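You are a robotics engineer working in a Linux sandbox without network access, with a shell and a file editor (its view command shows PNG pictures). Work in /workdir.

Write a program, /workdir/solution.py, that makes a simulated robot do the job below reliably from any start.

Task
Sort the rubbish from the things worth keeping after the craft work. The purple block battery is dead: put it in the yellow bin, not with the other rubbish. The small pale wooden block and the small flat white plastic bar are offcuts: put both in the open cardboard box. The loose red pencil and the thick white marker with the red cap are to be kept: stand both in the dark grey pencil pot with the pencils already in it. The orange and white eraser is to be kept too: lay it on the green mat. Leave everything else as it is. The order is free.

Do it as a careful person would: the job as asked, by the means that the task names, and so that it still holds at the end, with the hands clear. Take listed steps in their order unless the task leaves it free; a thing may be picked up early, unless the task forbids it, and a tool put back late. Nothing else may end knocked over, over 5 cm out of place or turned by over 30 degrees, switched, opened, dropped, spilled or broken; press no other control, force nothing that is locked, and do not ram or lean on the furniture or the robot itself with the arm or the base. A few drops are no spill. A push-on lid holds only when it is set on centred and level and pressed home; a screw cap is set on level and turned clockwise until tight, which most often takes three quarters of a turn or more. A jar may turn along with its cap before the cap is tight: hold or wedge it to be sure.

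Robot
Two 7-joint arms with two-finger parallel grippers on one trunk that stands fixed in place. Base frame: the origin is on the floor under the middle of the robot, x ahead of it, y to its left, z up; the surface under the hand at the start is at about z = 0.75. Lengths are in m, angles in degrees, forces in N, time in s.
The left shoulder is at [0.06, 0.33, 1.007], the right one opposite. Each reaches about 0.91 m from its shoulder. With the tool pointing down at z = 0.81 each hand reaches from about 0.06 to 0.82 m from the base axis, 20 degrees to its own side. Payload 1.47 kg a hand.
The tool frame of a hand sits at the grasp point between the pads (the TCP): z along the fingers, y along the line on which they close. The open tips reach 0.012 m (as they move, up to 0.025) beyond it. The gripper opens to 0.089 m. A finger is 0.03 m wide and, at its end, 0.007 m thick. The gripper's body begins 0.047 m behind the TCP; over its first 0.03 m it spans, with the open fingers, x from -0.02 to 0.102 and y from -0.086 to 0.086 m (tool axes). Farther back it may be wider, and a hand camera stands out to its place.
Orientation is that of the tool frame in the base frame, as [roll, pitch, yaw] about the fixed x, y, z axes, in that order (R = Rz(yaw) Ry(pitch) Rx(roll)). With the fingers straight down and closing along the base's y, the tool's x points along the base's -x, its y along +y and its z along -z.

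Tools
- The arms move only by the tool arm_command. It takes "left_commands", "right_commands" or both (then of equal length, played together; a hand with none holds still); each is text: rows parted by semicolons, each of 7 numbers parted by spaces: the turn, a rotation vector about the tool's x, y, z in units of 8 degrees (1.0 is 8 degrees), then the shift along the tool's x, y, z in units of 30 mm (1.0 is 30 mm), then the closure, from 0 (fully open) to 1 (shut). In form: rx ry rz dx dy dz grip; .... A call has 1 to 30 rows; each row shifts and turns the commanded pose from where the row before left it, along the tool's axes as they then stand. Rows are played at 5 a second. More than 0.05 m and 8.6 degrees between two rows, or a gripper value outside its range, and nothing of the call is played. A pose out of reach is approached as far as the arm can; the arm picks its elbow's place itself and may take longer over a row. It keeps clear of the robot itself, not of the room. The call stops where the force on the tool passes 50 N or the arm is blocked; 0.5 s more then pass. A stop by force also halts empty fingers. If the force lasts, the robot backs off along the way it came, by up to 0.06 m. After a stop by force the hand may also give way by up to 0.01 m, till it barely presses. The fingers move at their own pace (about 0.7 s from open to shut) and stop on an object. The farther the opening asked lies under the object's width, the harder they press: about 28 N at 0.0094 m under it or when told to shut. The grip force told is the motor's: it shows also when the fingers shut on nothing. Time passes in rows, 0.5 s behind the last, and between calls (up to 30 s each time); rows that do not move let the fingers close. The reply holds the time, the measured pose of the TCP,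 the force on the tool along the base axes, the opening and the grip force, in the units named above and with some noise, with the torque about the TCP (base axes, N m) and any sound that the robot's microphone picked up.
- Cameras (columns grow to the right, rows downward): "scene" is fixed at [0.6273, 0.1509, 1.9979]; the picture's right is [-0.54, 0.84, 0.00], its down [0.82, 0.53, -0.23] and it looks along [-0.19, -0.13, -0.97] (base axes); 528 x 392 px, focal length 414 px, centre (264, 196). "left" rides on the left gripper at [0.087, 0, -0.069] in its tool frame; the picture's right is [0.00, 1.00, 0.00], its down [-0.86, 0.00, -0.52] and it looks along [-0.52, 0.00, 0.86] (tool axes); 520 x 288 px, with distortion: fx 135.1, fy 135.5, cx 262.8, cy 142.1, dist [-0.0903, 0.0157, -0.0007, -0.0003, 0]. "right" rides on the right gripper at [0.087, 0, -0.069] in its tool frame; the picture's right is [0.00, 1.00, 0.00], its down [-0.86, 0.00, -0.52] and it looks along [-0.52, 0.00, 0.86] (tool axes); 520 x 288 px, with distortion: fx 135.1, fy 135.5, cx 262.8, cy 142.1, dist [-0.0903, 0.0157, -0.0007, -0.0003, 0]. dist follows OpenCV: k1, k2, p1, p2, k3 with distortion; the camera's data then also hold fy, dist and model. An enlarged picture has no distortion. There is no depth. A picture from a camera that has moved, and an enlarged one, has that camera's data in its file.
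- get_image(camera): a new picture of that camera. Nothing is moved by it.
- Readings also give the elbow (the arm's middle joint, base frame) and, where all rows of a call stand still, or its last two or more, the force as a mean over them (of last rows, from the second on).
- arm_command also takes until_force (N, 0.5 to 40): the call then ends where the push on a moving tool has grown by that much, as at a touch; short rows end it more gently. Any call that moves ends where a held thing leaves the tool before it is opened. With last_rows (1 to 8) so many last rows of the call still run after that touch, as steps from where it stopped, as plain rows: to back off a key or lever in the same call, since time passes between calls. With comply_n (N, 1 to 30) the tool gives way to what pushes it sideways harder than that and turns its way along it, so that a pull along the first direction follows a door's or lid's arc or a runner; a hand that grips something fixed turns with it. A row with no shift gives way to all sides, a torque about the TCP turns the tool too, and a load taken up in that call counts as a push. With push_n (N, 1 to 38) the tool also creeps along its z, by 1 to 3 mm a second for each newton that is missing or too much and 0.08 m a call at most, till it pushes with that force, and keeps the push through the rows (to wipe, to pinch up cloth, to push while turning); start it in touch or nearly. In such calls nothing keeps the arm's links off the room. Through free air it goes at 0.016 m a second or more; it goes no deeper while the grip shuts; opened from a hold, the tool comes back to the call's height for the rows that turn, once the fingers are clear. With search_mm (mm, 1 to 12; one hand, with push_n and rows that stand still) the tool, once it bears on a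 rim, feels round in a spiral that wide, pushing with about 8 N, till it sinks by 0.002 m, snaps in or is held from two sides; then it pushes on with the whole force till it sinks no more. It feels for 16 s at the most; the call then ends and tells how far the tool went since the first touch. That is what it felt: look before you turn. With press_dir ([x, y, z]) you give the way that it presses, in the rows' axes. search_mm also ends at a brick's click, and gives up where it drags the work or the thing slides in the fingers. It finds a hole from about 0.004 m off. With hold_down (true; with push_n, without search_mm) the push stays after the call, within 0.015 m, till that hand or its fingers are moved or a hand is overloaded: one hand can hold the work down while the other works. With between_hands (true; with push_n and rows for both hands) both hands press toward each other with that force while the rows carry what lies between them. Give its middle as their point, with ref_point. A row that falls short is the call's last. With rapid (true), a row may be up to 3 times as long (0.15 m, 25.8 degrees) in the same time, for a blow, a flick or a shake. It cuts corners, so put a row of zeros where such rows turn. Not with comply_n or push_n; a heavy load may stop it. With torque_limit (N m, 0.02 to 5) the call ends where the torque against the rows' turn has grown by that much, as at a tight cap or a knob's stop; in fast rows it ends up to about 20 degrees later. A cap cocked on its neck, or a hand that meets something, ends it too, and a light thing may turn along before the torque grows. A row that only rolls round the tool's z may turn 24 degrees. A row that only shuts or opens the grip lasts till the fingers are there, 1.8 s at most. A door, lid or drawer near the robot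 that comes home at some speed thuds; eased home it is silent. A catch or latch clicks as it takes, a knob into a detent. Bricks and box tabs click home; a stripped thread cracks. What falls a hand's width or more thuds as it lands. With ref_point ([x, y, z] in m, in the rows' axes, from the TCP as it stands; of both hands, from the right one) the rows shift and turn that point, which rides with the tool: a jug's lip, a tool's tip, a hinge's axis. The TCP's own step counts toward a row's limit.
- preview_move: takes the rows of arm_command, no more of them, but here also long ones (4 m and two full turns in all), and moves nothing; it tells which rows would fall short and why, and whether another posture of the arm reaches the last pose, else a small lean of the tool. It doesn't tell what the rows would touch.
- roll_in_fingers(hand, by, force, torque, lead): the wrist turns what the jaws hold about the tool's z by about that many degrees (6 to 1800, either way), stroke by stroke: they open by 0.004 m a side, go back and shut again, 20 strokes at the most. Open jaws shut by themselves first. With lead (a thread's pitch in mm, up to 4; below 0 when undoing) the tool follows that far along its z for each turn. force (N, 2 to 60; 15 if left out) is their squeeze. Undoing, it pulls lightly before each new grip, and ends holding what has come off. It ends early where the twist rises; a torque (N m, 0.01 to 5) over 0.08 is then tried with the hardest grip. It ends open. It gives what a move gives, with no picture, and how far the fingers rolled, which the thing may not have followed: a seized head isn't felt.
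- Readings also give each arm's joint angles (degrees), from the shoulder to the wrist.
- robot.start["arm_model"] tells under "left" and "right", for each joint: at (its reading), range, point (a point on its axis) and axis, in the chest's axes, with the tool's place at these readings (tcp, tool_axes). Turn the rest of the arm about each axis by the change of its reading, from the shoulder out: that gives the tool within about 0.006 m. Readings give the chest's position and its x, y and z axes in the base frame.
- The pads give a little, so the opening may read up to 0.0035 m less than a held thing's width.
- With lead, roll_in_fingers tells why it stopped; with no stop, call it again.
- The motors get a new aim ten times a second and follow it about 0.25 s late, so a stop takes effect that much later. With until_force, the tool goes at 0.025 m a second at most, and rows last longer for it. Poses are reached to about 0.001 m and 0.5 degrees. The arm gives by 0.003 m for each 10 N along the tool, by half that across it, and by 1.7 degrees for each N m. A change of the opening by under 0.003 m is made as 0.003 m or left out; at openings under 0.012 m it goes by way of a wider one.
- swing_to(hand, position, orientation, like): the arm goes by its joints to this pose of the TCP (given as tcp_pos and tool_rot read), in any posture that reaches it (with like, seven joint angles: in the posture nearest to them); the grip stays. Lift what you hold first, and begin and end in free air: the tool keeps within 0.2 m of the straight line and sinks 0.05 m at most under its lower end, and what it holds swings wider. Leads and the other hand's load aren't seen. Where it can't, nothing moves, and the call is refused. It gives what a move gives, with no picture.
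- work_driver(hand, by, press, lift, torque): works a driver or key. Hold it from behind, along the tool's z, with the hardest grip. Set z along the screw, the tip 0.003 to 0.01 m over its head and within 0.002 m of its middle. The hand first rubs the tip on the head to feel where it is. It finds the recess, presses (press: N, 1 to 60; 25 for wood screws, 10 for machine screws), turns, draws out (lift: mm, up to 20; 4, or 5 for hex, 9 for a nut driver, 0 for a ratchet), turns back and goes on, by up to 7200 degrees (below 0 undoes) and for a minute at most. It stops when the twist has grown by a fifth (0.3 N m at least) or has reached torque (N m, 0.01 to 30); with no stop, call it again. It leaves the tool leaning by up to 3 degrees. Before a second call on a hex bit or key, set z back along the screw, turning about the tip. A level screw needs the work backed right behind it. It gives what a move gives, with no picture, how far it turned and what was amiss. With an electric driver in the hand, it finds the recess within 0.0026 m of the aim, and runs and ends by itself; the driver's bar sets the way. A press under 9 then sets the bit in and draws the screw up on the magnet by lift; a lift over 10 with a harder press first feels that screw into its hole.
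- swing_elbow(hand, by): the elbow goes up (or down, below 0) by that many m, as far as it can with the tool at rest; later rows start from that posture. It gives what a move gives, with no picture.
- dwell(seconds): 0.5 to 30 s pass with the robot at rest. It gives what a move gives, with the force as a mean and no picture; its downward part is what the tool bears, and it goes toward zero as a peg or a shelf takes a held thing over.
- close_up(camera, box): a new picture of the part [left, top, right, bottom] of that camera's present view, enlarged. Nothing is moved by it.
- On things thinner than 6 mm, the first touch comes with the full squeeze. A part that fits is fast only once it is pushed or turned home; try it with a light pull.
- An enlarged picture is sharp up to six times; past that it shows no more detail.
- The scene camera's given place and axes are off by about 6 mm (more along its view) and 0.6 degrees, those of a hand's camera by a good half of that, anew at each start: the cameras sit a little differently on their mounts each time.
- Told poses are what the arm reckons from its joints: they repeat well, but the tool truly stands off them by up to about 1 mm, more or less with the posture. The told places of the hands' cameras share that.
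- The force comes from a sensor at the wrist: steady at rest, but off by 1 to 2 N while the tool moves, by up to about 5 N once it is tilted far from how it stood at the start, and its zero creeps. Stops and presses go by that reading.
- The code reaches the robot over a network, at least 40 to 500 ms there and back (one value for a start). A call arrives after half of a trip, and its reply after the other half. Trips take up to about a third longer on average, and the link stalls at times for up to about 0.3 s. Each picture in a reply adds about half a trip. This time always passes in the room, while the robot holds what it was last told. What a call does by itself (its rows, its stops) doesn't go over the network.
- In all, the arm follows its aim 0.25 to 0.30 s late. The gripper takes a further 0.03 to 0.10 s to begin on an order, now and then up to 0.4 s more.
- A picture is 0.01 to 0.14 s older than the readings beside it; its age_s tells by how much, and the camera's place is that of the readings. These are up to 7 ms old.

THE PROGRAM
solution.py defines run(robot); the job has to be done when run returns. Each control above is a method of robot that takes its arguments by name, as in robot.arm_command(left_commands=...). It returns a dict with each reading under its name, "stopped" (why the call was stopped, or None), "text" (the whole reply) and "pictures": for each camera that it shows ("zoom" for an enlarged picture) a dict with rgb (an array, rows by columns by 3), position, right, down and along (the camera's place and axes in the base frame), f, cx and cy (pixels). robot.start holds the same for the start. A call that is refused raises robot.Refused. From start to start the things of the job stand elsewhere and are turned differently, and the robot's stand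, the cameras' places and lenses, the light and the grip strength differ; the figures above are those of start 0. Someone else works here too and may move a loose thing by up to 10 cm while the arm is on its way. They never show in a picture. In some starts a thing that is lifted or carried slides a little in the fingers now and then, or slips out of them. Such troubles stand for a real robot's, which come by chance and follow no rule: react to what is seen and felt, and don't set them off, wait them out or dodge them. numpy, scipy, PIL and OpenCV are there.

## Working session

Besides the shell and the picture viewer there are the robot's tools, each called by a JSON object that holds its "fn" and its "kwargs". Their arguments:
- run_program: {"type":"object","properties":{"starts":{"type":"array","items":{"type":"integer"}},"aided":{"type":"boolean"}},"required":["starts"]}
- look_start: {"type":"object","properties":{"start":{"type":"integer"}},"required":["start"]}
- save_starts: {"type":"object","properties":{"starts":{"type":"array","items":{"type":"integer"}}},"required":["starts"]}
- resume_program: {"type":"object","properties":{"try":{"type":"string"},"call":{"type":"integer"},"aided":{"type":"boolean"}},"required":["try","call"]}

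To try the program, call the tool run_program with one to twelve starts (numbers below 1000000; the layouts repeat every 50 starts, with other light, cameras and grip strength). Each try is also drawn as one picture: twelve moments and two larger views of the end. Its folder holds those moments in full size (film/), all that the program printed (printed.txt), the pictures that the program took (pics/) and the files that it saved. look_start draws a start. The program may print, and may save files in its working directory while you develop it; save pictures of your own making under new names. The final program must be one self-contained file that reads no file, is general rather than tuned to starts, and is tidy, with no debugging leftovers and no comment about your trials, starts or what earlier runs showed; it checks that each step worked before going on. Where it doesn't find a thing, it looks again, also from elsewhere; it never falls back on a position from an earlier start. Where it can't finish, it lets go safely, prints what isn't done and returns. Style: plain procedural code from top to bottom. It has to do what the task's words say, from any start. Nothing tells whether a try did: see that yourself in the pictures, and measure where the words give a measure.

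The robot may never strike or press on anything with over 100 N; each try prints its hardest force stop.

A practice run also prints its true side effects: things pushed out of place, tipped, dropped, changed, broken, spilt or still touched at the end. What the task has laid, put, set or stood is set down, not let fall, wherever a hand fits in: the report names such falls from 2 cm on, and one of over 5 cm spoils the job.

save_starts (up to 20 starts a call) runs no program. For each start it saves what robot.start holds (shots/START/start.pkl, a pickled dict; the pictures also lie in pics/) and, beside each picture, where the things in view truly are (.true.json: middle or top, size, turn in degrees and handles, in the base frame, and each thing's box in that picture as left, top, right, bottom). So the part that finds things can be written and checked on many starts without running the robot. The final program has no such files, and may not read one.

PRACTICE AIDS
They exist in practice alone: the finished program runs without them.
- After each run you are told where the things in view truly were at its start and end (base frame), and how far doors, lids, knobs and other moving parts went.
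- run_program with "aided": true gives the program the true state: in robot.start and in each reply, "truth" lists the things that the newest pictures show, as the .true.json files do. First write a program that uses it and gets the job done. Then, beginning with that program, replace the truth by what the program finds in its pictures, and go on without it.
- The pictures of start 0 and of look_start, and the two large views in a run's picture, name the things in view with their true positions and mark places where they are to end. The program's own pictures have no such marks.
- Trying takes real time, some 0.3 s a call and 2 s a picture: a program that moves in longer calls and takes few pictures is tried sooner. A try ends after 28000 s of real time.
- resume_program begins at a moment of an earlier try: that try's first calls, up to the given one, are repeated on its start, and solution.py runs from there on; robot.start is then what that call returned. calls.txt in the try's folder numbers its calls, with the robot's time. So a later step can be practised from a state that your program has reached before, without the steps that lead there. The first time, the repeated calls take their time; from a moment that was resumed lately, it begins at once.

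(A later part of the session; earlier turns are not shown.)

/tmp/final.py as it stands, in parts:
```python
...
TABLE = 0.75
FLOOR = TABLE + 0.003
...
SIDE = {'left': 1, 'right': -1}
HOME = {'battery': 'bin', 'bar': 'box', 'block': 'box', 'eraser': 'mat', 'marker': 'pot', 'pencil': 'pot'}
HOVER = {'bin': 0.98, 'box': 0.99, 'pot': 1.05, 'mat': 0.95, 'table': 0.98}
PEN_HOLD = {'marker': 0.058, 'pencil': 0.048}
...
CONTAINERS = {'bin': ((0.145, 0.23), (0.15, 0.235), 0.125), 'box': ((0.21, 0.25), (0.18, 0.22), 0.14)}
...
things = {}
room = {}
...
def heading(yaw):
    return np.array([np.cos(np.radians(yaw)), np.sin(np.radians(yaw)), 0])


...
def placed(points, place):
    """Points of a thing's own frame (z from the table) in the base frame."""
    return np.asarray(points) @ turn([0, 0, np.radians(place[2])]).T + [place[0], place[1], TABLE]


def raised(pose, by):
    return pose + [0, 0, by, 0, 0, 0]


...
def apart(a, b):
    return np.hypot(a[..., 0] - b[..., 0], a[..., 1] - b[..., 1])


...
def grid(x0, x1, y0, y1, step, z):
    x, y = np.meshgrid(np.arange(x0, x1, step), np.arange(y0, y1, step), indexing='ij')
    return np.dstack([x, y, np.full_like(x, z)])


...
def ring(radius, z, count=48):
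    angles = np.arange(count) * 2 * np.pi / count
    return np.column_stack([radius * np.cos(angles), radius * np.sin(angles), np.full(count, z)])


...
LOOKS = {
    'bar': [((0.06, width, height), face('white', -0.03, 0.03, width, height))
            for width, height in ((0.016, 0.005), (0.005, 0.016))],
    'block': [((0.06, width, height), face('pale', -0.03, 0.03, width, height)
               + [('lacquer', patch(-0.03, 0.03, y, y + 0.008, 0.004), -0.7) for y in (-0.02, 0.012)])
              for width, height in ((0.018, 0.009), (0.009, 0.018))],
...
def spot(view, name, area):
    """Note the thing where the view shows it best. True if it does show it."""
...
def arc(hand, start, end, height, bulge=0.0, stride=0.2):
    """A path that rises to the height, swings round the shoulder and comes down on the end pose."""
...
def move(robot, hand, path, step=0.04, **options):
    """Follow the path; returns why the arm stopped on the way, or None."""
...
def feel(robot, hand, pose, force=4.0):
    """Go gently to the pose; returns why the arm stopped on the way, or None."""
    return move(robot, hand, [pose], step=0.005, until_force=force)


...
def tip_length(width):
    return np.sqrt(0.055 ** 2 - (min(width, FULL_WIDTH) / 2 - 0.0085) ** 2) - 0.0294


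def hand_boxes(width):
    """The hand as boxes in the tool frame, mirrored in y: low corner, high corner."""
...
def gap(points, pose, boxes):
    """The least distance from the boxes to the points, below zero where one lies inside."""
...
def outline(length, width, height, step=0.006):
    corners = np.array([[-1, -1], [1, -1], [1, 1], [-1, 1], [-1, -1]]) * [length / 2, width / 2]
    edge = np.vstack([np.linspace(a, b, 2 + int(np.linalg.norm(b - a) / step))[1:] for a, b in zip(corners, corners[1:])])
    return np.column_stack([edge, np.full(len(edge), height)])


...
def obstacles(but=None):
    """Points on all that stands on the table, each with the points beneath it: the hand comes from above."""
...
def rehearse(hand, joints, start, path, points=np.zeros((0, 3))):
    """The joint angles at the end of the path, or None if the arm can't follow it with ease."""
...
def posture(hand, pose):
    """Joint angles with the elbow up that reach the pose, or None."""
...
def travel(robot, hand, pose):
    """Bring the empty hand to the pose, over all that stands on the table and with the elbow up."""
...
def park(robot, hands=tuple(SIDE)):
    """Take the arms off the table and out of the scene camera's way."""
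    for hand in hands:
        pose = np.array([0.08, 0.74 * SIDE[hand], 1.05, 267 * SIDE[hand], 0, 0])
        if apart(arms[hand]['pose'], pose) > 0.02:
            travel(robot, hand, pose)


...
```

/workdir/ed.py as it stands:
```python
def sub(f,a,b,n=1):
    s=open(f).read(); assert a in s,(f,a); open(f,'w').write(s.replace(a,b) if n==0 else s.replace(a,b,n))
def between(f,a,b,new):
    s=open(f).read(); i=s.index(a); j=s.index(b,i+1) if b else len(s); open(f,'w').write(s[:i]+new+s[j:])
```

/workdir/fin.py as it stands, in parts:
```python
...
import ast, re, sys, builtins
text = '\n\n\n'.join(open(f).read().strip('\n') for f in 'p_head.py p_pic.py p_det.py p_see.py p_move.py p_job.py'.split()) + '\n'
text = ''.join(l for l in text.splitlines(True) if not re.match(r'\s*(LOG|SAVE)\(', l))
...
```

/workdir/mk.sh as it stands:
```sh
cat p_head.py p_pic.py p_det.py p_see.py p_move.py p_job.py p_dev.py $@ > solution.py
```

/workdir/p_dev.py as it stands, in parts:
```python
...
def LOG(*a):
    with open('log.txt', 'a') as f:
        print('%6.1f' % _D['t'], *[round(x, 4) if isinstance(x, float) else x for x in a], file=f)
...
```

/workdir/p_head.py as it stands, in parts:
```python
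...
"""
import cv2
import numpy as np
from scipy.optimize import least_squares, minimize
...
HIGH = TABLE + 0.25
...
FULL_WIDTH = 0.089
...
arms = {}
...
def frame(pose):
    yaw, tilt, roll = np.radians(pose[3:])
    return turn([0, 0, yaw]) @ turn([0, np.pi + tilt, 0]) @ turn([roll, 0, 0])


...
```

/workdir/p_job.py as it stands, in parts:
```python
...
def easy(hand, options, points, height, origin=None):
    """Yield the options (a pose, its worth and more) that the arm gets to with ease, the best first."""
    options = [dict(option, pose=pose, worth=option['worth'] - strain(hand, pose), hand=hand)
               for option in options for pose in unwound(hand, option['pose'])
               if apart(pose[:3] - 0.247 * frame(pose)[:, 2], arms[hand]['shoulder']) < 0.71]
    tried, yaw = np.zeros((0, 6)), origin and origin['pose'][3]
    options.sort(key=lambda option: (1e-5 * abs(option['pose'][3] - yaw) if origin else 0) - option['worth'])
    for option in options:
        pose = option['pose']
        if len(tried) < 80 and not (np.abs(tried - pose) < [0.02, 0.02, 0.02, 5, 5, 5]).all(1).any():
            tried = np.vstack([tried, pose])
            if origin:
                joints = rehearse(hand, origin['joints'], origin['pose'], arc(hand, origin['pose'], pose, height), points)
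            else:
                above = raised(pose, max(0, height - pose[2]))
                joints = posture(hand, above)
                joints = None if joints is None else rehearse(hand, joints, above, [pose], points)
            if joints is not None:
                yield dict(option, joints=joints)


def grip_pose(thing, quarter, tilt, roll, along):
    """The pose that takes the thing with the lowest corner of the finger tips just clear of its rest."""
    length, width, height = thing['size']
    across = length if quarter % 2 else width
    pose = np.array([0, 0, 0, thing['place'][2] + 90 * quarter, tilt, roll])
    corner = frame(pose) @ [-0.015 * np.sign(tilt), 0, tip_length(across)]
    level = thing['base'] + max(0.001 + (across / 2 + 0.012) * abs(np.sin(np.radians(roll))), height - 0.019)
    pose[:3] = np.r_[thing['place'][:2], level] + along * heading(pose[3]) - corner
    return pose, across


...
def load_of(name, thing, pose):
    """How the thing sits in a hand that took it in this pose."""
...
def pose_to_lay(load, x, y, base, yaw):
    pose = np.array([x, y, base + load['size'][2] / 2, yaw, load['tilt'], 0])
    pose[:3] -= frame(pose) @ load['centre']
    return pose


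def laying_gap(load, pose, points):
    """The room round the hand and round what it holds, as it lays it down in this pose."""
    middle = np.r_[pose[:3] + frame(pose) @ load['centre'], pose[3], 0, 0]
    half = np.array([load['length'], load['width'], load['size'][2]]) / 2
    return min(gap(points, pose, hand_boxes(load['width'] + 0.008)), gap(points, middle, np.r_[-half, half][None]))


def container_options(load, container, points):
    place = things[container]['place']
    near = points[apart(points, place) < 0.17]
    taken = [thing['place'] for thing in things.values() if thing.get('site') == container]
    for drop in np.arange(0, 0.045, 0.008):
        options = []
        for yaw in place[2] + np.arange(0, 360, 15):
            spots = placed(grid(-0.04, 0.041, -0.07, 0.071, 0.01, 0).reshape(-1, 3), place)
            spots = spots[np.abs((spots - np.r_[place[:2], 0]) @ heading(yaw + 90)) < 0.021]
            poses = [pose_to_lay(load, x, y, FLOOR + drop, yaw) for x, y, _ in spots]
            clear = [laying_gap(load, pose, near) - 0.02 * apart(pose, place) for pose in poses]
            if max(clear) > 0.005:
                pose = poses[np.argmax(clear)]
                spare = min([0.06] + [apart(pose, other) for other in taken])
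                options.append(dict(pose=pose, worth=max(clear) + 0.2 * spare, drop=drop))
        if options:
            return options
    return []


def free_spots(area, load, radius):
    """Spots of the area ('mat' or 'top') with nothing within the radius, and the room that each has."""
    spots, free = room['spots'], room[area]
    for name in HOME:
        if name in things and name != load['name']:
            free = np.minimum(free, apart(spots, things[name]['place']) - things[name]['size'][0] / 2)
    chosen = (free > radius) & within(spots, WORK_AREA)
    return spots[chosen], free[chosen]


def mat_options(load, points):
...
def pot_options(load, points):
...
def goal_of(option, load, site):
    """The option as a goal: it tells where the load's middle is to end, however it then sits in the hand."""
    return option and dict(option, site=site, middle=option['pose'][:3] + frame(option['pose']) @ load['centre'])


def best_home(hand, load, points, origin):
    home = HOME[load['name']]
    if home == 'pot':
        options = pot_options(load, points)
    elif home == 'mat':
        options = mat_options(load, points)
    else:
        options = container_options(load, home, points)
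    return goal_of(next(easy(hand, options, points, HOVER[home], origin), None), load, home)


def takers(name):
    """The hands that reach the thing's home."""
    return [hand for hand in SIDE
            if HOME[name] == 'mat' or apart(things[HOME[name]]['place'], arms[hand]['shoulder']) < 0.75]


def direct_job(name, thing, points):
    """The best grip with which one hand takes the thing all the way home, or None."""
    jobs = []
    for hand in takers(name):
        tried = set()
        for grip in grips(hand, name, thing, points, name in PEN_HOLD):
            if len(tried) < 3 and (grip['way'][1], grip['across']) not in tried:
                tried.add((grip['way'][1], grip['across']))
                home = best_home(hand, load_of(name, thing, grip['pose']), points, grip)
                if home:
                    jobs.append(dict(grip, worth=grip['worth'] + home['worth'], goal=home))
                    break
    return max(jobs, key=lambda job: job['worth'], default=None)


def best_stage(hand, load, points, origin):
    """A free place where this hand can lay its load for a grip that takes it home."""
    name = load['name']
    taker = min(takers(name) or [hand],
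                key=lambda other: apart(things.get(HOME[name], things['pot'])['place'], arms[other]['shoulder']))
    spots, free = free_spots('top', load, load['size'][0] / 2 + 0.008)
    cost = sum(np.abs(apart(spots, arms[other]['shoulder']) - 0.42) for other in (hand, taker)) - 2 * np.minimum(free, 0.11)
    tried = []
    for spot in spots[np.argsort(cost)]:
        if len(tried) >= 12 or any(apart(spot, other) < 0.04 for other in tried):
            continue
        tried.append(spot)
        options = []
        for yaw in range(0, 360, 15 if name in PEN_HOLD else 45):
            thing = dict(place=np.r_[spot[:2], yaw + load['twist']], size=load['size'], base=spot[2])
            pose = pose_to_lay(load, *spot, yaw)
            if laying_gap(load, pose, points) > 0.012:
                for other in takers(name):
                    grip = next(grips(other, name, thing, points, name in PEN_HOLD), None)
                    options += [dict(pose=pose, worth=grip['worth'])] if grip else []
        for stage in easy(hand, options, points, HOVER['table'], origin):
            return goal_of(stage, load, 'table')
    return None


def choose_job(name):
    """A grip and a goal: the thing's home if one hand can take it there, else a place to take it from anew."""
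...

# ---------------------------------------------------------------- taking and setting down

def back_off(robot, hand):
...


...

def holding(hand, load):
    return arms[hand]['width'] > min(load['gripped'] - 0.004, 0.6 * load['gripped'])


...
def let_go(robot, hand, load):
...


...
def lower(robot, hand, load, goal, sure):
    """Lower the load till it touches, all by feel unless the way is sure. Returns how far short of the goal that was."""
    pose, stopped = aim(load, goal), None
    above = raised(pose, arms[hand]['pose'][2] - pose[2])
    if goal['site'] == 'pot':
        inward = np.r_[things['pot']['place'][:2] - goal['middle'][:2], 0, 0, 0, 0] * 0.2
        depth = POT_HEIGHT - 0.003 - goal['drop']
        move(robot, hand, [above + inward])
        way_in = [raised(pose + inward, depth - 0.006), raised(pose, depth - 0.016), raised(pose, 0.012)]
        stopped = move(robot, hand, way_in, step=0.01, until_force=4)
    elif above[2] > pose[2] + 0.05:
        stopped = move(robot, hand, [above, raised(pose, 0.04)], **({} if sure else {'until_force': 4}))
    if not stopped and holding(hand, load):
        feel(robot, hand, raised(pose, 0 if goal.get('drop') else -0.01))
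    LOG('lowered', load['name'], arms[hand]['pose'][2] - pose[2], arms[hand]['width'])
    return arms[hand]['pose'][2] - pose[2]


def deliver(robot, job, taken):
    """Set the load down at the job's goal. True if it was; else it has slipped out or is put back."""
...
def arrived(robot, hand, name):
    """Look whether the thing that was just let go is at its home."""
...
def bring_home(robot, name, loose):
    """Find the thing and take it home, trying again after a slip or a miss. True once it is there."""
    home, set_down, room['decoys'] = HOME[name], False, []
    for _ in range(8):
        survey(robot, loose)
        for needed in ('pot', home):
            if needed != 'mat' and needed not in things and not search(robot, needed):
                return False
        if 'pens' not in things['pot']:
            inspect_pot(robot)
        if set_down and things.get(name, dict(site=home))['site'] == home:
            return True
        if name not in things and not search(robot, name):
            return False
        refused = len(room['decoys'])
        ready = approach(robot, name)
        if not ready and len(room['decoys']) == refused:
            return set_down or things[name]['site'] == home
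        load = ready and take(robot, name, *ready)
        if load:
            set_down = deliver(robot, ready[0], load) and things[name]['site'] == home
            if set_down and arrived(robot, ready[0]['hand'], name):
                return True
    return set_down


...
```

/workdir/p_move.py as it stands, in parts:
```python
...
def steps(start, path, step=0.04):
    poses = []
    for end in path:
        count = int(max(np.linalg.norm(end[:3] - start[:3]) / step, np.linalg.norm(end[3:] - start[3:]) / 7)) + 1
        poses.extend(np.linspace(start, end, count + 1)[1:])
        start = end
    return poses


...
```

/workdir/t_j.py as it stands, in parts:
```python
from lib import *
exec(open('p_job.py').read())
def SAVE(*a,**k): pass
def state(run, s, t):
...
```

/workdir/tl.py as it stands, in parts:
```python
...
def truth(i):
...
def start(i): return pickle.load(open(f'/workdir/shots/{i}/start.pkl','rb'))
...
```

```bash
cd /workdir && python - <<'E'
from ed import sub, between
between('p_job.py', "    tried, yaw = np.zeros((0, 6))", "\n\ndef grip_pose", """    failed, yaw = np.zeros((0, 6)), origin and origin['pose'][3]
    options.sort(key=lambda option: (1e-5 * abs(option['pose'][3] - yaw) if origin else 0) - option['worth'])
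    for option in options:
        pose = option['pose']
        if len(failed) < 80 and not (np.abs(failed - pose) < [0.02, 0.02, 0.02, 5, 5, 5]).all(1).any():
            if origin:
                joints = rehearse(hand, origin['joints'], origin['pose'], arc(hand, origin['pose'], pose, height), points)
            else:
                above = raised(pose, max(0, height - pose[2]))
                joints = posture(hand, above)
                joints = None if joints is None else rehearse(hand, joints, above, [pose], points)
            if joints is None:
                failed = np.vstack([failed, pose])
            else:
                yield dict(option, joints=joints)
""")
between('p_job.py', "def container_options(", "\n\ndef free_spots", '''def container_options(load, container, points, drop):
    """For each yaw, the roomiest pose that brings the load to that much over the container's floor."""
    place = things[container]['place']
    near = points[apart(points, place) < 0.17]
    taken = [thing['place'] for thing in things.values() if thing.get('site') == container]
    spots = placed(grid(-0.04, 0.041, -0.07, 0.071, 0.01, 0).reshape(-1, 3), place)
    options = []
    for yaw in place[2] + np.arange(0, 360, 15):
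        in_line = np.abs((spots - np.r_[place[:2], 0]) @ heading(yaw + 90)) < 0.021
        poses = [pose_to_lay(load, x, y, FLOOR + drop, yaw) for x, y, _ in spots[in_line]]
        clear = [laying_gap(load, pose, near) - 0.02 * apart(pose, place) for pose in poses]
        if max(clear) > 0.005:
            pose = poses[np.argmax(clear)]
            spare = min([0.06] + [apart(pose, other) for other in taken])
            options.append(dict(pose=pose, worth=max(clear) + 0.2 * spare - 2 * drop, drop=drop))
    return options
''')
between('p_job.py', "def best_home(", "\n\ndef takers", '''def best_home(hand, load, points, origin):
    home = HOME[load['name']]
    if home in CONTAINERS:
        tiers = (container_options(load, home, points, drop) for drop in np.arange(0, 0.045, 0.008))
    else:
        tiers = [pot_options(load, points) if home == 'pot' else mat_options(load, points)]
    reached = (option for options in tiers for option in easy(hand, options, points, HOVER[home], origin))
    return goal_of(next(reached, None), load, home)
''')
between('p_job.py', "def direct_job(", "\n\ndef best_stage", '''def direct_job(name, thing, points):
    """The best grip with which one hand takes the thing all the way home, or None."""
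    jobs = []
    for hand in takers(name):
        tried = set()
        for grip in grips(hand, name, thing, points, name in PEN_HOLD):
            kind = grip['way'][1], grip['way'][3], grip['across']
            if kind not in tried:
                tried.add(kind)
                home = best_home(hand, load_of(name, thing, grip['pose']), points, grip)
                if home:
                    jobs.append(dict(grip, worth=grip['worth'] + home['worth'], goal=home))
                if len(tried) > 4 or (home and not (home['site'] in CONTAINERS and home['drop'])):
                    break
    return max(jobs, key=lambda job: job['worth'], default=None)
''')
sub('p_job.py', """        feel(robot, hand, raised(pose, 0 if goal.get('drop') else -0.01))
""", """        feel(robot, hand, raised(pose, 0 if goal['site'] == 'pot' and goal['drop'] else -0.01 - goal.get('drop', 0)))
""")
sub('p_job.py', "    home, set_down, room['decoys'] = HOME[name], False, []\n", "    home, set_down, stages, room['decoys'] = HOME[name], False, 0, []\n")
sub('p_job.py', """            set_down = deliver(robot, ready[0], load) and things[name]['site'] == home
            if set_down and arrived(robot, ready[0]['hand'], name):
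                return True
""", """            laid = deliver(robot, ready[0], load)
            set_down = laid and things[name]['site'] == home
            stages += laid and not set_down
            if stages > 2 or (set_down and arrived(robot, ready[0]['hand'], name)):
                return set_down
""")
E
cat > t_plan.py <<'E'
# offline planning sweep: real surveys with the loose things and containers put elsewhere at random
from t_j import *
from multiprocessing import Pool
import os
SRC=[(d.split('/')[1][:3],int(d.split('start')[1])) for d in sorted(glob.glob('runs/02[2-3]_start*')) if int(d.split('start')[1])<40]
def hull(n,p):
    if n in CONTAINERS: return placed(outline(*np.maximum(*CONTAINERS[n][:2]),0,0.01),p)
    if n=='pot': return placed(ring(0.04,0),p)
    return placed(outline(*LOOKS[n][0][0][:2],0,0.005),p)
def clash(a,b,m):
    ca=cv2.convexHull(a[:,:2].astype(np.float32)); cb=cv2.convexHull(b[:,:2].astype(np.float32))
    return cv2.intersectConvexConvex(ca,cb)[0]>0 or apart(a[:,None],b).min()<m
def one(seed):
    rng=np.random.default_rng(seed); run,s=SRC[seed%len(SRC)]
    state(run,s,0); room['origins']={}
    pot=things['pot']['place']; dx=pot[0]-0.53
    if 'pens' not in things['pot']:
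        things['pot']['pens']=[x for x in pickle.load(open('runs/%s_start%d/pics.pkl'%(run,s),'rb')) if 'pens' in x['things']['pot']][0]['things']['pot']['pens']
    H={'pot':hull('pot',pot),'bar':hull('bar',things['bar']['place'])}
    R={'box':(0.35,0.39,0.25,0.6),'bin':(0.33,0.41,-0.6,-0.27)}
    for n in ['box','bin','marker','pencil','battery','block','eraser']:
        x0,x1,y0,y1=R.get(n,(0.275,0.56,-0.28,0.25))
        for k in range(3000):
            p=np.array([rng.uniform(x0,x1)+dx,rng.uniform(y0,y1),rng.uniform(0,360)]); h=hull(n,p)
            if h[:,0].min()>room['edge']-0.02*(n in R) and not any(clash(h,o,0.02) for o in H.values()) and (n in R or apart(h[:,None],room['clutter']).min()>0.02): break
        H[n]=h; things[n]=dict(things.get(n,{}),place=p)
        if n in HOME: things[n].update(size=LOOKS[n][0][0],site='table',base=TABLE)
    init={k:v['place'].round(3).tolist() for k,v in things.items()}
    out=[]; t0=time.process_time(); loose=list(HOME)
    for daring in (0,0.4,0.7):
        room['daring']=daring
        for n in loose[:]:
            for k in range(3):
                j=choose_job(n)
                if not j: out.append(n[:3]+':NONE'); break
                load=load_of(n,things[n],j['pose']); g=j['goal']
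                things[n]=dict(size=load['size'],base=FLOOR if g['site']!='table' else TABLE,site=g['site'],place=np.r_[g['middle'][:2],g['pose'][3]+load['twist']])
                if g['site']=='table': out.append(n[:3]+':relay'); continue
                out.append('%s:%s%.0f%s%s'%(n[:3],j['hand'][0],g['worth']*1e3,' DROP%.3f'%g['drop'] if g['site'] in CONTAINERS and g['drop'] else '',' way%s'%(j['way'][:3],) if n not in PEN_HOLD and (j['way'][1] or j['way'][2]) else ''))
                loose.remove(n)
                if n in PEN_HOLD:
                    sp=np.r_[(g['middle']-pot)[:2],0]; del things[n]
                    things['pot']['pens']=things['pot']['pens']+[(sp+[0,0,FLOOR],sp+[0,0,FLOOR+0.135],load['size'][2]/2)]
                break
    return '%d %s %s cpu%d'%(seed,' '.join(out),'LEFT %s'%loose if loose else '',time.process_time()-t0),init
if __name__=='__main__':
    with Pool(2) as P:
        for r,init in P.imap(one,range(int(sys.argv[1]),int(sys.argv[2]))): print(r,flush=True)
E
timeout 550 python t_plan.py 0 24
```

```text
multiprocessing.pool.RemoteTraceback: 
"""
Traceback (most recent call last):
  File "/workdir/t_plan.py", line 18, in one
    things['pot']['pens']=[x for x in pickle.load(open('runs/%s_start%d/pics.pkl'%(run,s),'rb')) if 'pens' in x['things']['pot']][0]['things']['pot']['pens']
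                                                                                                              ~~~~~~~~~~~^^^^^^^
KeyError: 'pot'
"""

The above exception was the direct cause of the following exception:

Traceback (most recent call last):
  File "/workdir/t_plan.py", line 48, in <module>
    for r,init in P.imap(one,range(int(sys.argv[1]),int(sys.argv[2]))): print(r,flush=True)
                  ~~~~~~^^^^^^^^^^^^^^^^^^^^^^^^^^^^^^^^^^^^^^^^^^^^^^
KeyError: 'pot'
```

```bash
cd /workdir && sed -i "s/if 'pens' in x\['things'\]\['pot'\]\]/if 'pens' in x['things'].get('pot',{})]/" t_plan.py && python t_j.py | tail -4 | cut -c1-60,280-; timeout 560 python t_plan.py 0 24
```

```text
{'box': (array([  0.366,   0.537, 105.   ]), None), 'bin': (0.02 , -0.689]), 'table'), 'eraser': (array([  0.315,  -0.125, 143.937]), 'table'), 'marker': (array([ 0.495, -0.026, 21.751]), 'table'), 'pencil': (array([ 0.311,  0.129, 47.035]), 'table')}
0 bat:r30 bar:l25 blo:l27 era:l-25 way(2, 0, -7) mar:relay mar:l-3 pen:r1  cpu38
1 bat:r30 bar:l27 blo:l26 era:l-23 mar:relay mar:r-10 pen:relay pen:r-3  cpu40
2 bat:r30 bar:l26 blo:l27 era:l-27 mar:relay mar:l0 pen:relay pen:l6  cpu38
3 bat:r30 bar:l26 blo:l26 era:NONE mar:relay mar:r-10 pen:r-3 era:NONE era:NONE LEFT ['eraser'] cpu34
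4 bat:r30 bar:l25 blo:l27 era:r-16 mar:relay mar:r-3 pen:relay pen:r6  cpu31
5 bat:r30 bar:l25 blo:l27 era:l-15 mar:relay mar:r-6 pen:l7  cpu29
6 bat:r30 bar:l22 way(0, 15, 0) blo:r17 era:l-16 mar:r-2 pen:l7  cpu95
7 bat:r29 bar:l26 blo:l27 era:l-19 mar:relay mar:l1 pen:relay pen:l7  cpu38
8 bat:r30 bar:l27 blo:l20 era:r-21 mar:l1 pen:l7  cpu34
9 bat:r30 way(2, 0, 14) bar:l25 blo:l20 era:l-22 mar:relay mar:r-3 pen:l7  cpu24
10 bat:r30 bar:l27 blo:l12 way(2, -30, -7) era:l-25 mar:l-3 pen:r1  cpu39
11 bat:r29 bar:l26 blo:l26 era:l-23 mar:l-2 pen:relay pen:r-3  cpu33
12 bat:r29 bar:l27 blo:l21 era:l-24 way(2, 30, 0) mar:relay mar:l0 pen:l6  cpu36
13 bat:r30 bar:l27 blo:l19 era:l-26 mar:relay mar:r-10 pen:relay pen:l3  cpu66
14 bat:r30 bar:l26 blo:l15 way(2, 15, 0) era:l-17 mar:relay mar:l-0 pen:relay pen:l4  cpu107
15 bat:r30 bar:l25 blo:l27 era:l-15 mar:relay mar:l1 pen:relay pen:r2  cpu92
16 bat:r30 bar:l26 blo:l27 era:r-17 mar:relay mar:l1 pen:relay pen:r-0  cpu67
17 bat:r30 bar:l26 blo:l27 era:l-19 mar:relay mar:l-2 pen:relay pen:r0  cpu51
18 bat:r30 bar:l27 blo:NONE era:l-20 mar:relay mar:l1 pen:relay pen:l7 blo:NONE blo:NONE LEFT ['block'] cpu68
19 bat:r30 bar:l23 blo:l19 way(2, -15, 0) era:l-22 mar:l-2 pen:r0  cpu43
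20 bat:r18 way(3, 30, 0) bar:l25 blo:l28 way(0, -15, 0) era:r-27 way(0, 15, 0) mar:l-3 pen:l3  cpu34Traceback (most recent call last):
  File "/workdir/t_j.py", line 20, in <module>
    load=load_of(name,thing,grip['pose']); o=container_options(load,'box',points)
                                             ~~~~~~~~~~~~~~~~~^^^^^^^^^^^^^^^^^^^
TypeError: container_options() missing 1 required positional argument: 'drop'
```

```bash
cd /workdir && cat > t_plan2.py <<'E'
from t_plan import *
import t_plan
for seed,n in eval(sys.argv[1]):
    t_plan.choose_job=lambda n: None
    r,init=one(seed)
    print(seed,n,init[n],'edge',round(room['edge'],3))
    h=hull(n,things[n]['place'])
    for o in things:
        if o!=n:
            d=apart(h[:,None],hull(o,things[o]['place'])).min()
            if d<0.09: print('   ',o,init[o],'gap %.3f'%d)
    print('    clutter %.3f'%apart(h[:,None],room['clutter']).min())
    room['daring']=0; pts=obstacles(n)
    for hand in SIDE:
        print('   ',hand,[(g['way'][:3],round(g['worth'],3)) for g,_ in zip(grips(hand,n,things[n],pts,False),range(3))])
E
python t_plan2.py "[(3,'eraser'),(18,'block')]"; python - <<'E'
import json,glob,numpy as np,sys
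sys.path.insert(0,'/workdir')
from t_plan import *
# least gaps between loose things and containers in the real layouts seen so far
G={}
for s in range(40):
    T=truth(s); P={n:np.r_[T[N[n]]['centre'][:2],T[N[n]]['yaw']] for n in N if N[n] in T}
    for n in HOME:
        for o in P:
            if o!=n and n in P: G.setdefault(o if o not in HOME else 'loose',[]).append(apart(hull(n,P[n])[:,None],hull(o,P[o])).min())
for k,v in G.items(): print(k,np.sort(v)[:8])
E
```

```text
3 eraser [0.541, 0.186, 36.835] edge 0.31
    box [0.428, 0.352, 0.536] gap 0.028
    pot [0.58, 0.099, 1.654] gap 0.041
    clutter 0.157
    left []
    right []
18 block [0.288, -0.268, 48.526] edge 0.26
    bin [0.401, -0.307, 341.396] gap 0.025
    clutter 0.229
    left []
    right []
loose [0.013 0.013 0.013 0.013 0.014 0.014 0.015 0.015]
box [0.014 0.03  0.03  0.046 0.052 0.057 0.066 0.078]
bin [0.024 0.032 0.035 0.036 0.038 0.044 0.047 0.05 ]
pot [0.03  0.032 0.032 0.035 0.036 0.04  0.045 0.048]
```

```bash
cd /workdir && python - <<'E'
from ed import sub, between
sub('p_job.py', "# ---------------------------------------------------------------- taking and setting down\n", '''def choose_drag(name):
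    """A pose with the shut finger tips on the thing, and a shift that draws it to where a hand can take it; or None."""
    thing, points = things[name], obstacles(name)
    place, half = thing['place'], np.array(thing['size']) / 2
    near, body = points[apart(points, place) < 0.35], np.r_[-half, half][None]
    lying = np.r_[place[:2], thing['base'] + half[2], place[2], 0, 0]
    presses = []
    for yaw in range(0, 360, 15):
        for tilt, roll, _ in grid(-45, 46, -30, 31, 15, 0).reshape(-1, 3):
            pose = np.array([0, 0, 0, yaw, tilt, roll])
            pose[:3] = raised(lying, half[2])[:3] - frame(pose) @ [-0.015 * np.sign(tilt), -0.005 * np.sign(roll), tip_length(0)]
            worth = min(gap(near, pose, hand_boxes(0)), 0.012) - 1e-4 * (abs(tilt) + abs(roll))
            presses.append(dict(pose=pose, worth=worth))
    least = min(gap(near, lying, body), 0.003) - 0.001
    for shift in np.pad(np.vstack([ring(reach, 0, 12) for reach in (0.035, 0.07, 0.1)]), ((0, 0), (0, 3))):
        moved, shares = dict(thing, place=place + shift[:3]), np.linspace(0, 1, 6)[:, None]
        if (moved['place'][0] > room['edge'] + 0.03 and all(gap(near, pose, body) > least for pose in lying + shares * shift)
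                and any(grip['worth'] > 0.004 for hand in SIDE for grip in islice(grips(hand, name, moved, points, False), 1))):
            options = [press for press in presses
                       if all(gap(near, pose, hand_boxes(0)) > 0.004 for pose in press['pose'] + shares * shift)]
            for hand in SIDE:
                for press in easy(hand, options, points, HIGH):
                    if rehearse(hand, press['joints'], press['pose'], [press['pose'] + shift], points) is not None:
                        return dict(press, shift=shift)
    return None


# ---------------------------------------------------------------- taking and setting down
''')
sub('p_job.py', "def holding(hand, load):", '''def drag_out(robot, name):
    """Press lightly on a thing that no grip reaches, and draw it into the open. True if the fingers got on to it."""
    drag = choose_drag(name)
    if drag is None:
        return False
    hand, pose = drag['hand'], drag['pose']
    LOG('drag', name, hand, pose, drag['shift'][:2])
    park(robot, [other for other in SIDE if other != hand])
    arms[hand]['grip'] = 1 - 0.001 / FULL_WIDTH
    travel(robot, hand, raised(pose, 0.06))
    touched = move(robot, hand, [raised(pose, 0.012)], step=0.01, until_force=4) or feel(robot, hand, raised(pose, -0.008))
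    on_it = touched and abs(arms[hand]['pose'][2] - pose[2]) < 0.006
    LOG('pressed', touched, arms[hand]['pose'][2] - pose[2])
    if on_it:
        feel(robot, hand, arms[hand]['pose'] + drag['shift'], force=10)
    back_off(robot, hand)
    return on_it


def holding(hand, load):''')
sub('p_job.py', """            return set_down or things[name]['site'] == home
""", """            set_down = set_down or things[name]['site'] == home
            if set_down or not (room['daring'] and drag_out(robot, name)):
                return set_down
""")
sub('p_head.py', "import cv2\n", "from itertools import islice\n\nimport cv2\n")
E
python - <<'E'
import os; os.chdir('/workdir')
exec(open('p_head.py').read())
for tilt,roll in ((30,0),(0,30),(-30,-30)):
    F=frame([0,0,0,40,tilt,roll]); print(tilt,roll,F[2].round(2))
E
cat >> t_plan2.py <<'E'
    t=time.time(); d=choose_drag(n); print('   drag',d and (d['hand'],d['pose'],d['shift'][:2],round(d['worth'],4)),round(time.time()-t,1))
E
python t_plan2.py "[(3,'eraser'),(18,'block')]"
```

```text
30 0 [ 0.5   0.   -0.87]
0 30 [-0.   -0.5  -0.87]
-30 -30 [-0.5   0.43 -0.75]
3 eraser [0.541, 0.186, 36.835] edge 0.31
    box [0.428, 0.352, 0.536] gap 0.028
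    pot [0.58, 0.099, 1.654] gap 0.041
    clutter 0.157
    left []
    right []
   drag None 31.3
18 block [0.288, -0.268, 48.526] edge 0.26
    bin [0.401, -0.307, 341.396] gap 0.025
    clutter 0.229
    left []
    right []
   drag None 1.5
```

```bash
cd /workdir && sed -i 's/-0.005 \* np.sign(roll)/0.005 * np.sign(roll)/' p_job.py && cat > t_plan3.py <<'E'
from t_plan import *
import t_plan
import matplotlib; matplotlib.use('Agg')
E
python -c "import matplotlib" 2>&1 | tail -1; cat > t_plan3.py <<'E'
from t_plan import *
import t_plan
ims=[]
for seed,name in eval(sys.argv[1]):
    t_plan.choose_job=lambda n: None
    r,init=one(seed); room['daring']=0.4
    for o in HOME:
        if o!=name: del things[o]
    thing, points = things[name], obstacles(name)
    place, half = thing['place'], np.array(thing['size']) / 2
    near, body = points[apart(points, place) < 0.35], np.r_[-half, half][None]
    lying = np.r_[place[:2], thing['base'] + half[2], place[2], 0, 0]
    im=np.full((500,500,3),255,np.uint8); px=lambda p:(int(250-(p[1]-place[1])*1000),int(250-(p[0]-place[0])*1000))
    for p in near: cv2.circle(im,px(p),1,(0,0,0) if p[2]>0.8 else (150,150,150),-1)
    for p in hull(name,place): cv2.circle(im,px(p),1,(255,0,0),-1)
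    for shift in np.pad(np.vstack([ring(reach, 0, 12) for reach in (0.035, 0.07, 0.1)]), ((0, 0), (0, 3))):
        moved, shares = dict(thing, place=place + shift[:3]), np.linspace(0, 1, 6)[:, None]
        free=all(gap(near, pose, body) > 0.002 for pose in lying + shares * shift)
        w=[round(grip['worth'],4) for hand in SIDE for grip in islice(grips(hand, name, moved, points, False), 1)] if free else []
        cv2.circle(im,px(moved['place']),3,(0,200,0) if w else (0,0,255) if free else (255,128,0),-1)
        if w: print(seed,shift[:2],w)
    cv2.line(im,(0,px([room['edge'],0])[1]),(500,px([room['edge'],0])[1]),(0,0,0))
    ims.append(im)
cv2.imwrite('pics/z.png',np.hstack(ims)[...,::-1])
E
python t_plan3.py "[(3,'eraser'),(18,'block')]"
```

```text
ModuleNotFoundError: No module named 'matplotlib'
3 [0.035 0.   ] [np.float64(-0.0096)]
3 [0.03  0.017] [np.float64(-0.0026)]
3 [0.018 0.03 ] [np.float64(-0.012)]
3 [-0.03  -0.017] [np.float64(-0.0171), np.float64(-0.0227)]
3 [0.07 0.  ] [np.float64(0.0031)]
3 [0.061 0.035] [np.float64(0.0112)]
3 [0.035 0.061] [np.float64(-0.001)]
3 [-0.07  0.  ] [np.float64(-0.0091), np.float64(-0.0141)]
3 [-0.061 -0.035] [np.float64(0.0038), np.float64(-0.0006)]
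3 [0.1 0. ] [np.float64(0.008)]
3 [0.087 0.05 ] [np.float64(0.0144)]
3 [0.05  0.087] [np.float64(0.0087)]
3 [-0.1  0. ] [np.float64(-0.0062), np.float64(-0.0124)]
3 [-0.087 -0.05 ] [np.float64(0.0154), np.float64(0.0125)]
18 [0.    0.035] [np.float64(-0.0111), np.float64(-0.0107)]
18 [-0.017  0.03 ] [np.float64(0.0022), np.float64(0.0017)]
18 [-0.03   0.017] [np.float64(0.0073), np.float64(0.0044)]
18 [-0.035  0.   ] [np.float64(0.0055), np.float64(-0.0074)]
18 [-0.03  -0.017] [np.float64(-0.0023), np.float64(-0.0161)]
18 [-0.018 -0.03 ] [np.float64(-0.0175)]
18 [0.   0.07] [np.float64(0.0008), np.float64(-0.0014)]
18 [-0.035  0.061] [np.float64(0.0135), np.float64(0.0097)]
18 [-0.061  0.035] [np.float64(0.0125), np.float64(0.0037)]
18 [-0.07  0.  ] [np.float64(0.0109), np.float64(0.0037)]
18 [-0.061 -0.035] [np.float64(0.0091), np.float64(-0.0029)]
18 [0.05  0.087] [np.float64(-0.0379), np.float64(-0.0318)]
18 [0.  0.1] [np.float64(0.0153), np.float64(0.0095)]
18 [-0.05   0.087] [np.float64(0.0141), np.float64(0.0097)]
18 [-0.087  0.05 ] [np.float64(0.0135), np.float64(0.0037)]
```

View /workdir/pics/z.png

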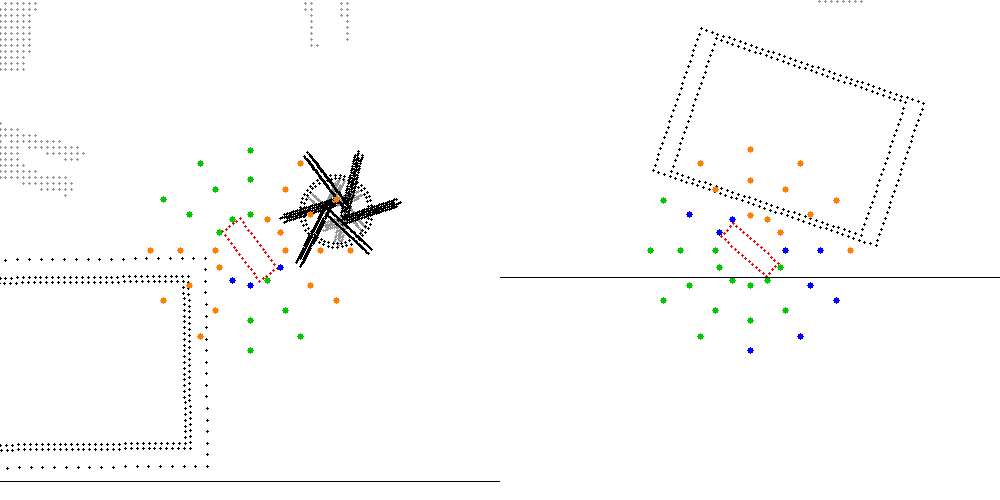

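```bash
cd /workdir && sed -i "s/if (moved\['place'\]\[0\] > room\['edge'\] + 0.03 and all/if (moved['place'][0] >= min(place[0], room['edge'] + 0.04) and all/" p_job.py && cat > t_plan4.py <<'E'
from t_plan import *
def wall(seed):
    rng=np.random.default_rng(seed); run,s=SRC[seed%len(SRC)]
    state(run,s,0); room['origins']={}; room['daring']=0.4
    if 'pens' not in things['pot']:
        things['pot']['pens']=[x for x in pickle.load(open('runs/%s_start%d/pics.pkl'%(run,s),'rb')) if 'pens' in x['things'].get('pot',{})][0]['things']['pot']['pens']
    n=list(HOME)[rng.integers(6)]
    if n=='eraser': n='block'
    for o in HOME: things.pop(o,None)
    H={o:hull(o,things[o]['place']) for o in things}; c=things[HOME[n]]['place']
    for k in range(20000):
        p=np.array([c[0]+rng.uniform(-.2,.2),c[1]+rng.uniform(-.2,.2),rng.uniform(0,360)]); h=hull(n,p)
        g=apart(h[:,None],H[HOME[n]]).min()
        if g<0.03 and (HOME[n]=='pot' or abs(p[1])<abs(c[1])) and p[0]>room['edge']+0.04 and not any(clash(h,o,0.003) for o in H.values()) and apart(h[:,None],room['clutter']).min()>0.01: break
    size=LOOKS[n][1 if n=='battery' else 0][0]
    things[n]=dict(size=size,site='table',base=TABLE,place=p)
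    pts=obstacles(n); t=time.time()
    if any(next(grips(h,n,things[n],pts,False),None) for h in SIDE): r='grip'
    else:
        d=choose_drag(n); r='DRAG %s %s %s'%(d['hand'],d['pose'][3:],d['shift'][:2]) if d else 'NONE'
    return '%d %s gap %.3f %s %s %ds'%(seed,n,g,p.round(2),r,time.time()-t)
if __name__=='__main__':
    with Pool(2) as P:
        R=list(P.imap(wall,range(int(sys.argv[1]),int(sys.argv[2]))))
    print(sum(' grip' in r for r in R),'of',len(R),'gripped'); print(*[r for r in R if ' grip' not in r],sep='\n')
E
timeout 570 python t_plan4.py 0 70
```

```text
51 of 70 gripped
2 pencil gap 0.027 [  0.65   0.07 227.95] NONE 12s
4 marker gap 0.022 [ 0.55  0.04 78.11] NONE 44s
7 pencil gap 0.016 [  0.58   0.13 135.46] NONE 58s
9 block gap 0.020 [0.37 0.24 2.03] NONE 46s
13 pencil gap 0.021 [  0.64   0.08 263.75] NONE 14s
19 block gap 0.010 [  0.45   0.26 242.63] NONE 38s
21 bar gap 0.016 [  0.55   0.34 227.91] NONE 43s
25 block gap 0.008 [ 0.43  0.37 29.73] NONE 33s
26 pencil gap 0.017 [  0.48   0.04 346.47] NONE 39s
30 battery gap 0.004 [  0.36  -0.31 359.59] NONE 9s
34 battery gap 0.015 [  0.32  -0.41 317.06] NONE 24s
35 battery gap 0.010 [  0.42  -0.31 349.02] NONE 18s
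41 block gap 0.004 [  0.53   0.28 297.72] NONE 30s
46 block gap 0.011 [  0.49   0.58 286.17] NONE 25s
51 block gap 0.006 [  0.53   0.32 290.06] NONE 37s
57 battery gap 0.004 [  0.39  -0.32 122.52] NONE 35s
59 marker gap 0.026 [  0.59   0.1  144.36] NONE 33s
62 block gap 0.007 [ 0.48  0.29 60.25] NONE 39s
64 block gap 0.006 [ 0.36  0.27 12.17] NONE 35s
```

```bash
cd /workdir && python - <<'E'
from ed import sub
sub('p_job.py', """            pose = np.array([0, 0, 0, yaw, tilt, roll])
            pose[:3] = raised(lying, half[2])[:3] - frame(pose) @ [-0.015 * np.sign(tilt), 0.005 * np.sign(roll), tip_length(0)]
""", """            pose = np.r_[place[:2], thing['base'] + 2 * half[2], yaw, tilt, roll]
            pose[:3] -= frame(pose) @ [-0.015 * np.sign(tilt), 0.005 * np.sign(roll), tip_length(0)]
""")
E
grep -n "np.array(\[0, 0, 0" p_*.py; timeout 570 python t_plan4.py 0 70;  python t_plan2.py "[(3,'eraser'),(18,'block')]" | grep drag
```

```text
p_job.py:29:    pose = np.array([0, 0, 0, thing['place'][2] + 90 * quarter, tilt, roll])
p_see.py:26:        pose = np.array([0, 0, 0, yaw, tilt, 0])
51 of 70 gripped
2 pencil gap 0.027 [  0.65   0.07 227.95] NONE 17s
4 marker gap 0.022 [ 0.55  0.04 78.11] NONE 55s
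7 pencil gap 0.016 [  0.58   0.13 135.46] NONE 66s
9 block gap 0.020 [0.37 0.24 2.03] DRAG left [165.   0.  30.] [-0.03  -0.017] 4s
13 pencil gap 0.021 [  0.64   0.08 263.75] NONE 20s
19 block gap 0.010 [  0.45   0.26 242.63] DRAG left [255.  30.  30.] [0.07 0.  ] 5s
21 bar gap 0.016 [  0.55   0.34 227.91] DRAG left [180. -30.   0.] [0.035 0.   ] 4s
25 block gap 0.008 [ 0.43  0.37 29.73] DRAG left [225.  45.  15.] [-0.035 -0.061] 6s
26 pencil gap 0.017 [  0.48   0.04 346.47] NONE 60s
30 battery gap 0.004 [  0.36  -0.31 359.59] NONE 7s
34 battery gap 0.015 [  0.32  -0.41 317.06] DRAG left [135.  45. -30.] [0.061 0.035] 7s
35 battery gap 0.010 [  0.42  -0.31 349.02] DRAG left [150.  45. -30.] [0.035 0.061] 7s
41 block gap 0.004 [  0.53   0.28 297.72] DRAG left [210. -45.   0.] [0.03  0.017] 7s
46 block gap 0.011 [  0.49   0.58 286.17] DRAG left [285. -30.  30.] [0.03  0.017] 3s
51 block gap 0.006 [  0.53   0.32 290.06] DRAG left [240. -15.  30.] [0.035 0.   ] 4s
57 battery gap 0.004 [  0.39  -0.32 122.52] DRAG left [195. -30. -30.] [0.    0.035] 4s
59 marker gap 0.026 [  0.59   0.1  144.36] DRAG left [180. -30. -30.] [0.061 0.035] 21s
62 block gap 0.007 [ 0.48  0.29 60.25] DRAG left [210. -45.  30.] [-0.    -0.035] 4s
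64 block gap 0.006 [ 0.36  0.27 12.17] DRAG left [195.  45.  30.] [-0.061 -0.035] 6s
   drag ('left', array([ 0.548,  0.189,  0.791, 15.   , 45.   , 15.   ]), array([0.061, 0.035]), np.float64(-0.0051)) 18.1
   drag ('left', array([  0.288,  -0.268,   0.788, 150.   ,  30.   ,   0.   ]), array([0. , 0.1]), np.float64(0.0045)) 5.1
```

```bash
cd /workdir && python - <<'E'
from ed import sub, between
between('p_job.py', "def choose_drag(name):", "\n\n# ------", '''def presses(thing, near):
    """The poses with room that have the shut finger tips on the thing's top: on its middle, or on a pen's end."""
    length, _, height = thing['size']
    options = []
    for along in (0, 0.05, -0.05) if length > 0.1 else (0,):
        top = placed([along, 0, thing['base'] + height - TABLE], thing['place'])
        for yaw, tilt, roll in product(range(0, 360, 15), range(-45, 46, 15), range(-30, 31, 15)):
            pose = np.r_[top, yaw, tilt, roll]
            pose[:3] -= frame(pose) @ [-0.015 * np.sign(tilt), 0.005 * np.sign(roll), tip_length(0)]
            clear = gap(near, pose, hand_boxes(0))
            if clear > 0.004:
                options.append(dict(pose=pose, worth=min(clear, 0.012) - 1e-4 * (abs(tilt) + abs(roll))))
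    return options


def choose_drag(name):
    """A press on the thing, and a shift that draws it to where a hand can take it; or None."""
    thing, points = things[name], obstacles(name)
    place, half = thing['place'], np.array(thing['size']) / 2
    near, body = points[apart(points, place) < 0.35], np.r_[-half, half][None]
    lying, options = np.r_[place[:2], thing['base'] + half[2], place[2], 0, 0], presses(thing, near)
    least = min(gap(near, lying, body), 0.002) - 0.002
    for reach, yaw in product((0.035, 0.07, 0.1), range(0, 360, 30)):
        shift = np.r_[reach * heading(yaw), 0, 0, 0]
        moved, way = dict(thing, place=place + shift[:3]), np.linspace(0.2 * shift, shift, 5)
        if (moved['place'][0] >= min(place[0], room['edge'] + 0.04) and all(gap(near, pose, body) > least for pose in lying + way)
                and any(next(grips(hand, name, moved, points, False), dict(worth=0))['worth'] > 0.004 for hand in SIDE)):
            free = [press for press in options if all(gap(near, pose, hand_boxes(0)) > 0.004 for pose in press['pose'] + way)]
            for press in (press for hand in SIDE for press in easy(hand, free, points, HIGH)):
                if rehearse(press['hand'], press['joints'], press['pose'], [press['pose'] + shift], points) is not None:
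                    return dict(press, shift=shift)
    return None
''')
sub('p_head.py', "from itertools import islice", "from itertools import product")
E
timeout 570 python t_plan4.py 0 70
```

```text
51 of 70 gripped
2 pencil gap 0.027 [  0.65   0.07 227.95] DRAG left [225.  45.   0.] [-0.  -0.1] 28s
4 marker gap 0.022 [ 0.55  0.04 78.11] DRAG left [120.  30. -30.] [0.07 0.  ] 28s
7 pencil gap 0.016 [  0.58   0.13 135.46] DRAG left [135.  45. -30.] [0.07 0.  ] 29s
9 block gap 0.020 [0.37 0.24 2.03] DRAG left [165.   0.  30.] [-0.03  -0.018] 5s
13 pencil gap 0.021 [  0.64   0.08 263.75] DRAG right [-180.    0.   30.] [-0.  -0.1] 26s
19 block gap 0.010 [  0.45   0.26 242.63] DRAG left [255.  30.  30.] [0.07 0.  ] 6s
21 bar gap 0.016 [  0.55   0.34 227.91] DRAG left [180. -30.   0.] [0.035 0.   ] 2s
25 block gap 0.008 [ 0.43  0.37 29.73] DRAG left [225.  45.  15.] [-0.035 -0.061] 9s
26 pencil gap 0.017 [  0.48   0.04 346.47] DRAG left [ 90. -30.   0.] [-0.061 -0.035] 22s
30 battery gap 0.004 [  0.36  -0.31 359.59] NONE 11s
34 battery gap 0.015 [  0.32  -0.41 317.06] DRAG left [135.  45. -30.] [0.061 0.035] 5s
35 battery gap 0.010 [  0.42  -0.31 349.02] DRAG left [150.  45. -30.] [0.035 0.061] 6s
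41 block gap 0.004 [  0.53   0.28 297.72] DRAG left [210. -45.   0.] [0.03  0.017] 4s
46 block gap 0.011 [  0.49   0.58 286.17] DRAG left [285. -30.  30.] [0.03  0.017] 2s
51 block gap 0.006 [  0.53   0.32 290.06] DRAG left [240. -15.  30.] [0.035 0.   ] 3s
57 battery gap 0.004 [  0.39  -0.32 122.52] DRAG left [195. -30. -30.] [0.    0.035] 3s
59 marker gap 0.026 [  0.59   0.1  144.36] DRAG left [135.   0. -30.] [0.061 0.035] 30s
62 block gap 0.007 [ 0.48  0.29 60.25] DRAG left [210. -45.  30.] [-0.    -0.035] 5s
64 block gap 0.006 [ 0.36  0.27 12.17] DRAG left [195.  45.  30.] [-0.061 -0.035] 9s
```

```bash
cd /workdir && python - <<'E'
from ed import sub
sub('p_move.py', """        count = int(max(np.linalg.norm(end[:3] - start[:3]) / step, np.linalg.norm(end[3:] - start[3:]) / 7)) + 1
""", """        yaw, tilt, roll = np.abs(end[3:] - start[3:])
        count = int(max(np.linalg.norm(end[:3] - start[:3]) / step, np.hypot(yaw + roll, tilt) / 7.5)) + 1
""")
E
cat p_drop.py; cat > p_wall.py <<'E'


# dev only: let each thing go once right beside its container, to practise the recovery
_deliver = deliver; _done = set()
def deliver(robot, job, taken):
    name, hand, site = taken['name'], job['hand'], job['goal']['site']
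    if name in _done or site not in ('box', 'bin', 'pot'): return _deliver(robot, job, taken)
    _done.add(name); c = things[site]['place']; arm = arms[hand]
    if site == 'pot':
        d = heading(200 if name == 'marker' else 280); spot = c * [1, 1, 0] + 0.062 * d; yaw = (200 if name == 'marker' else 280) + 90; z = TABLE + 0.2
    else:
        foot = CONTAINERS[site][0]
        k = min(range(4), key=lambda k: apart(c + heading(c[2] + 90 * k) * foot[k % 2] / 2, np.array([0.45, 0])))
        d = heading(c[2] + 90 * k); spot = c * [1, 1, 0] + (foot[k % 2] / 2 + 0.02) * d + (0.035 if name == 'bar' else -0.035) * heading(c[2] + 90 * k + 90); yaw = c[2] + 90 * k + 90; z = TABLE + 0.125
    opts = [dict(pose=pose_to_lay(taken, spot[0], spot[1], z, y), worth=0) for y in (yaw, yaw + 180, yaw + 20, yaw + 160)]
    o = next(easy(hand, opts, obstacles(name), 1.0, arm), None)
    if not o: return _deliver(robot, job, taken)
    move(robot, hand, arc(hand, arm['pose'], o['pose'], 1.0))
    LOG('failed on purpose', name, spot)
    let_go(robot, hand, taken)
    if site == 'pot': things['pot'].pop('pens', None)
    return False
E
sh mk.sh p_wall.py; python -c "import solution"
```

```text
_carry, _route = carry, low_route
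_dropped = set()
def carry(robot, hand, load, end):
    global low_route
    n = load['name']
    variant = VARIANT.get(round(things['pot']['place'][1] * 20), 0)
    if n in _dropped or (n in PEN_HOLD and (end[4] > 0 or variant)) or (variant and n not in ('battery',)):
        return _carry(robot, hand, load, end)
    _dropped.add(n)
    over = (n, variant) in (('battery', 1), ('block', 0))
    if over:
        _carry(robot, hand, load, end + [0, 0, 0, 20, 10, 0])
    elif n == 'battery':
        s = arms[hand]['pose']; mid = s + [0.02, 0, 0.09, 0, 0, 30]
        move(robot, hand, [raised(s, 0.09), mid])
    else:
        def low_route(*a):
            r = _route(*a); return r[:max(2, len(r) // 3)]
        _carry(robot, hand, load, end); low_route = _route
    LOG('TESTDROP failed', n, over)
    set_grip(robot, hand, 0.06); set_grip(robot, hand, 0)
    return False
VARIANT = {1: 0, 2: 1, 3: 2}
```

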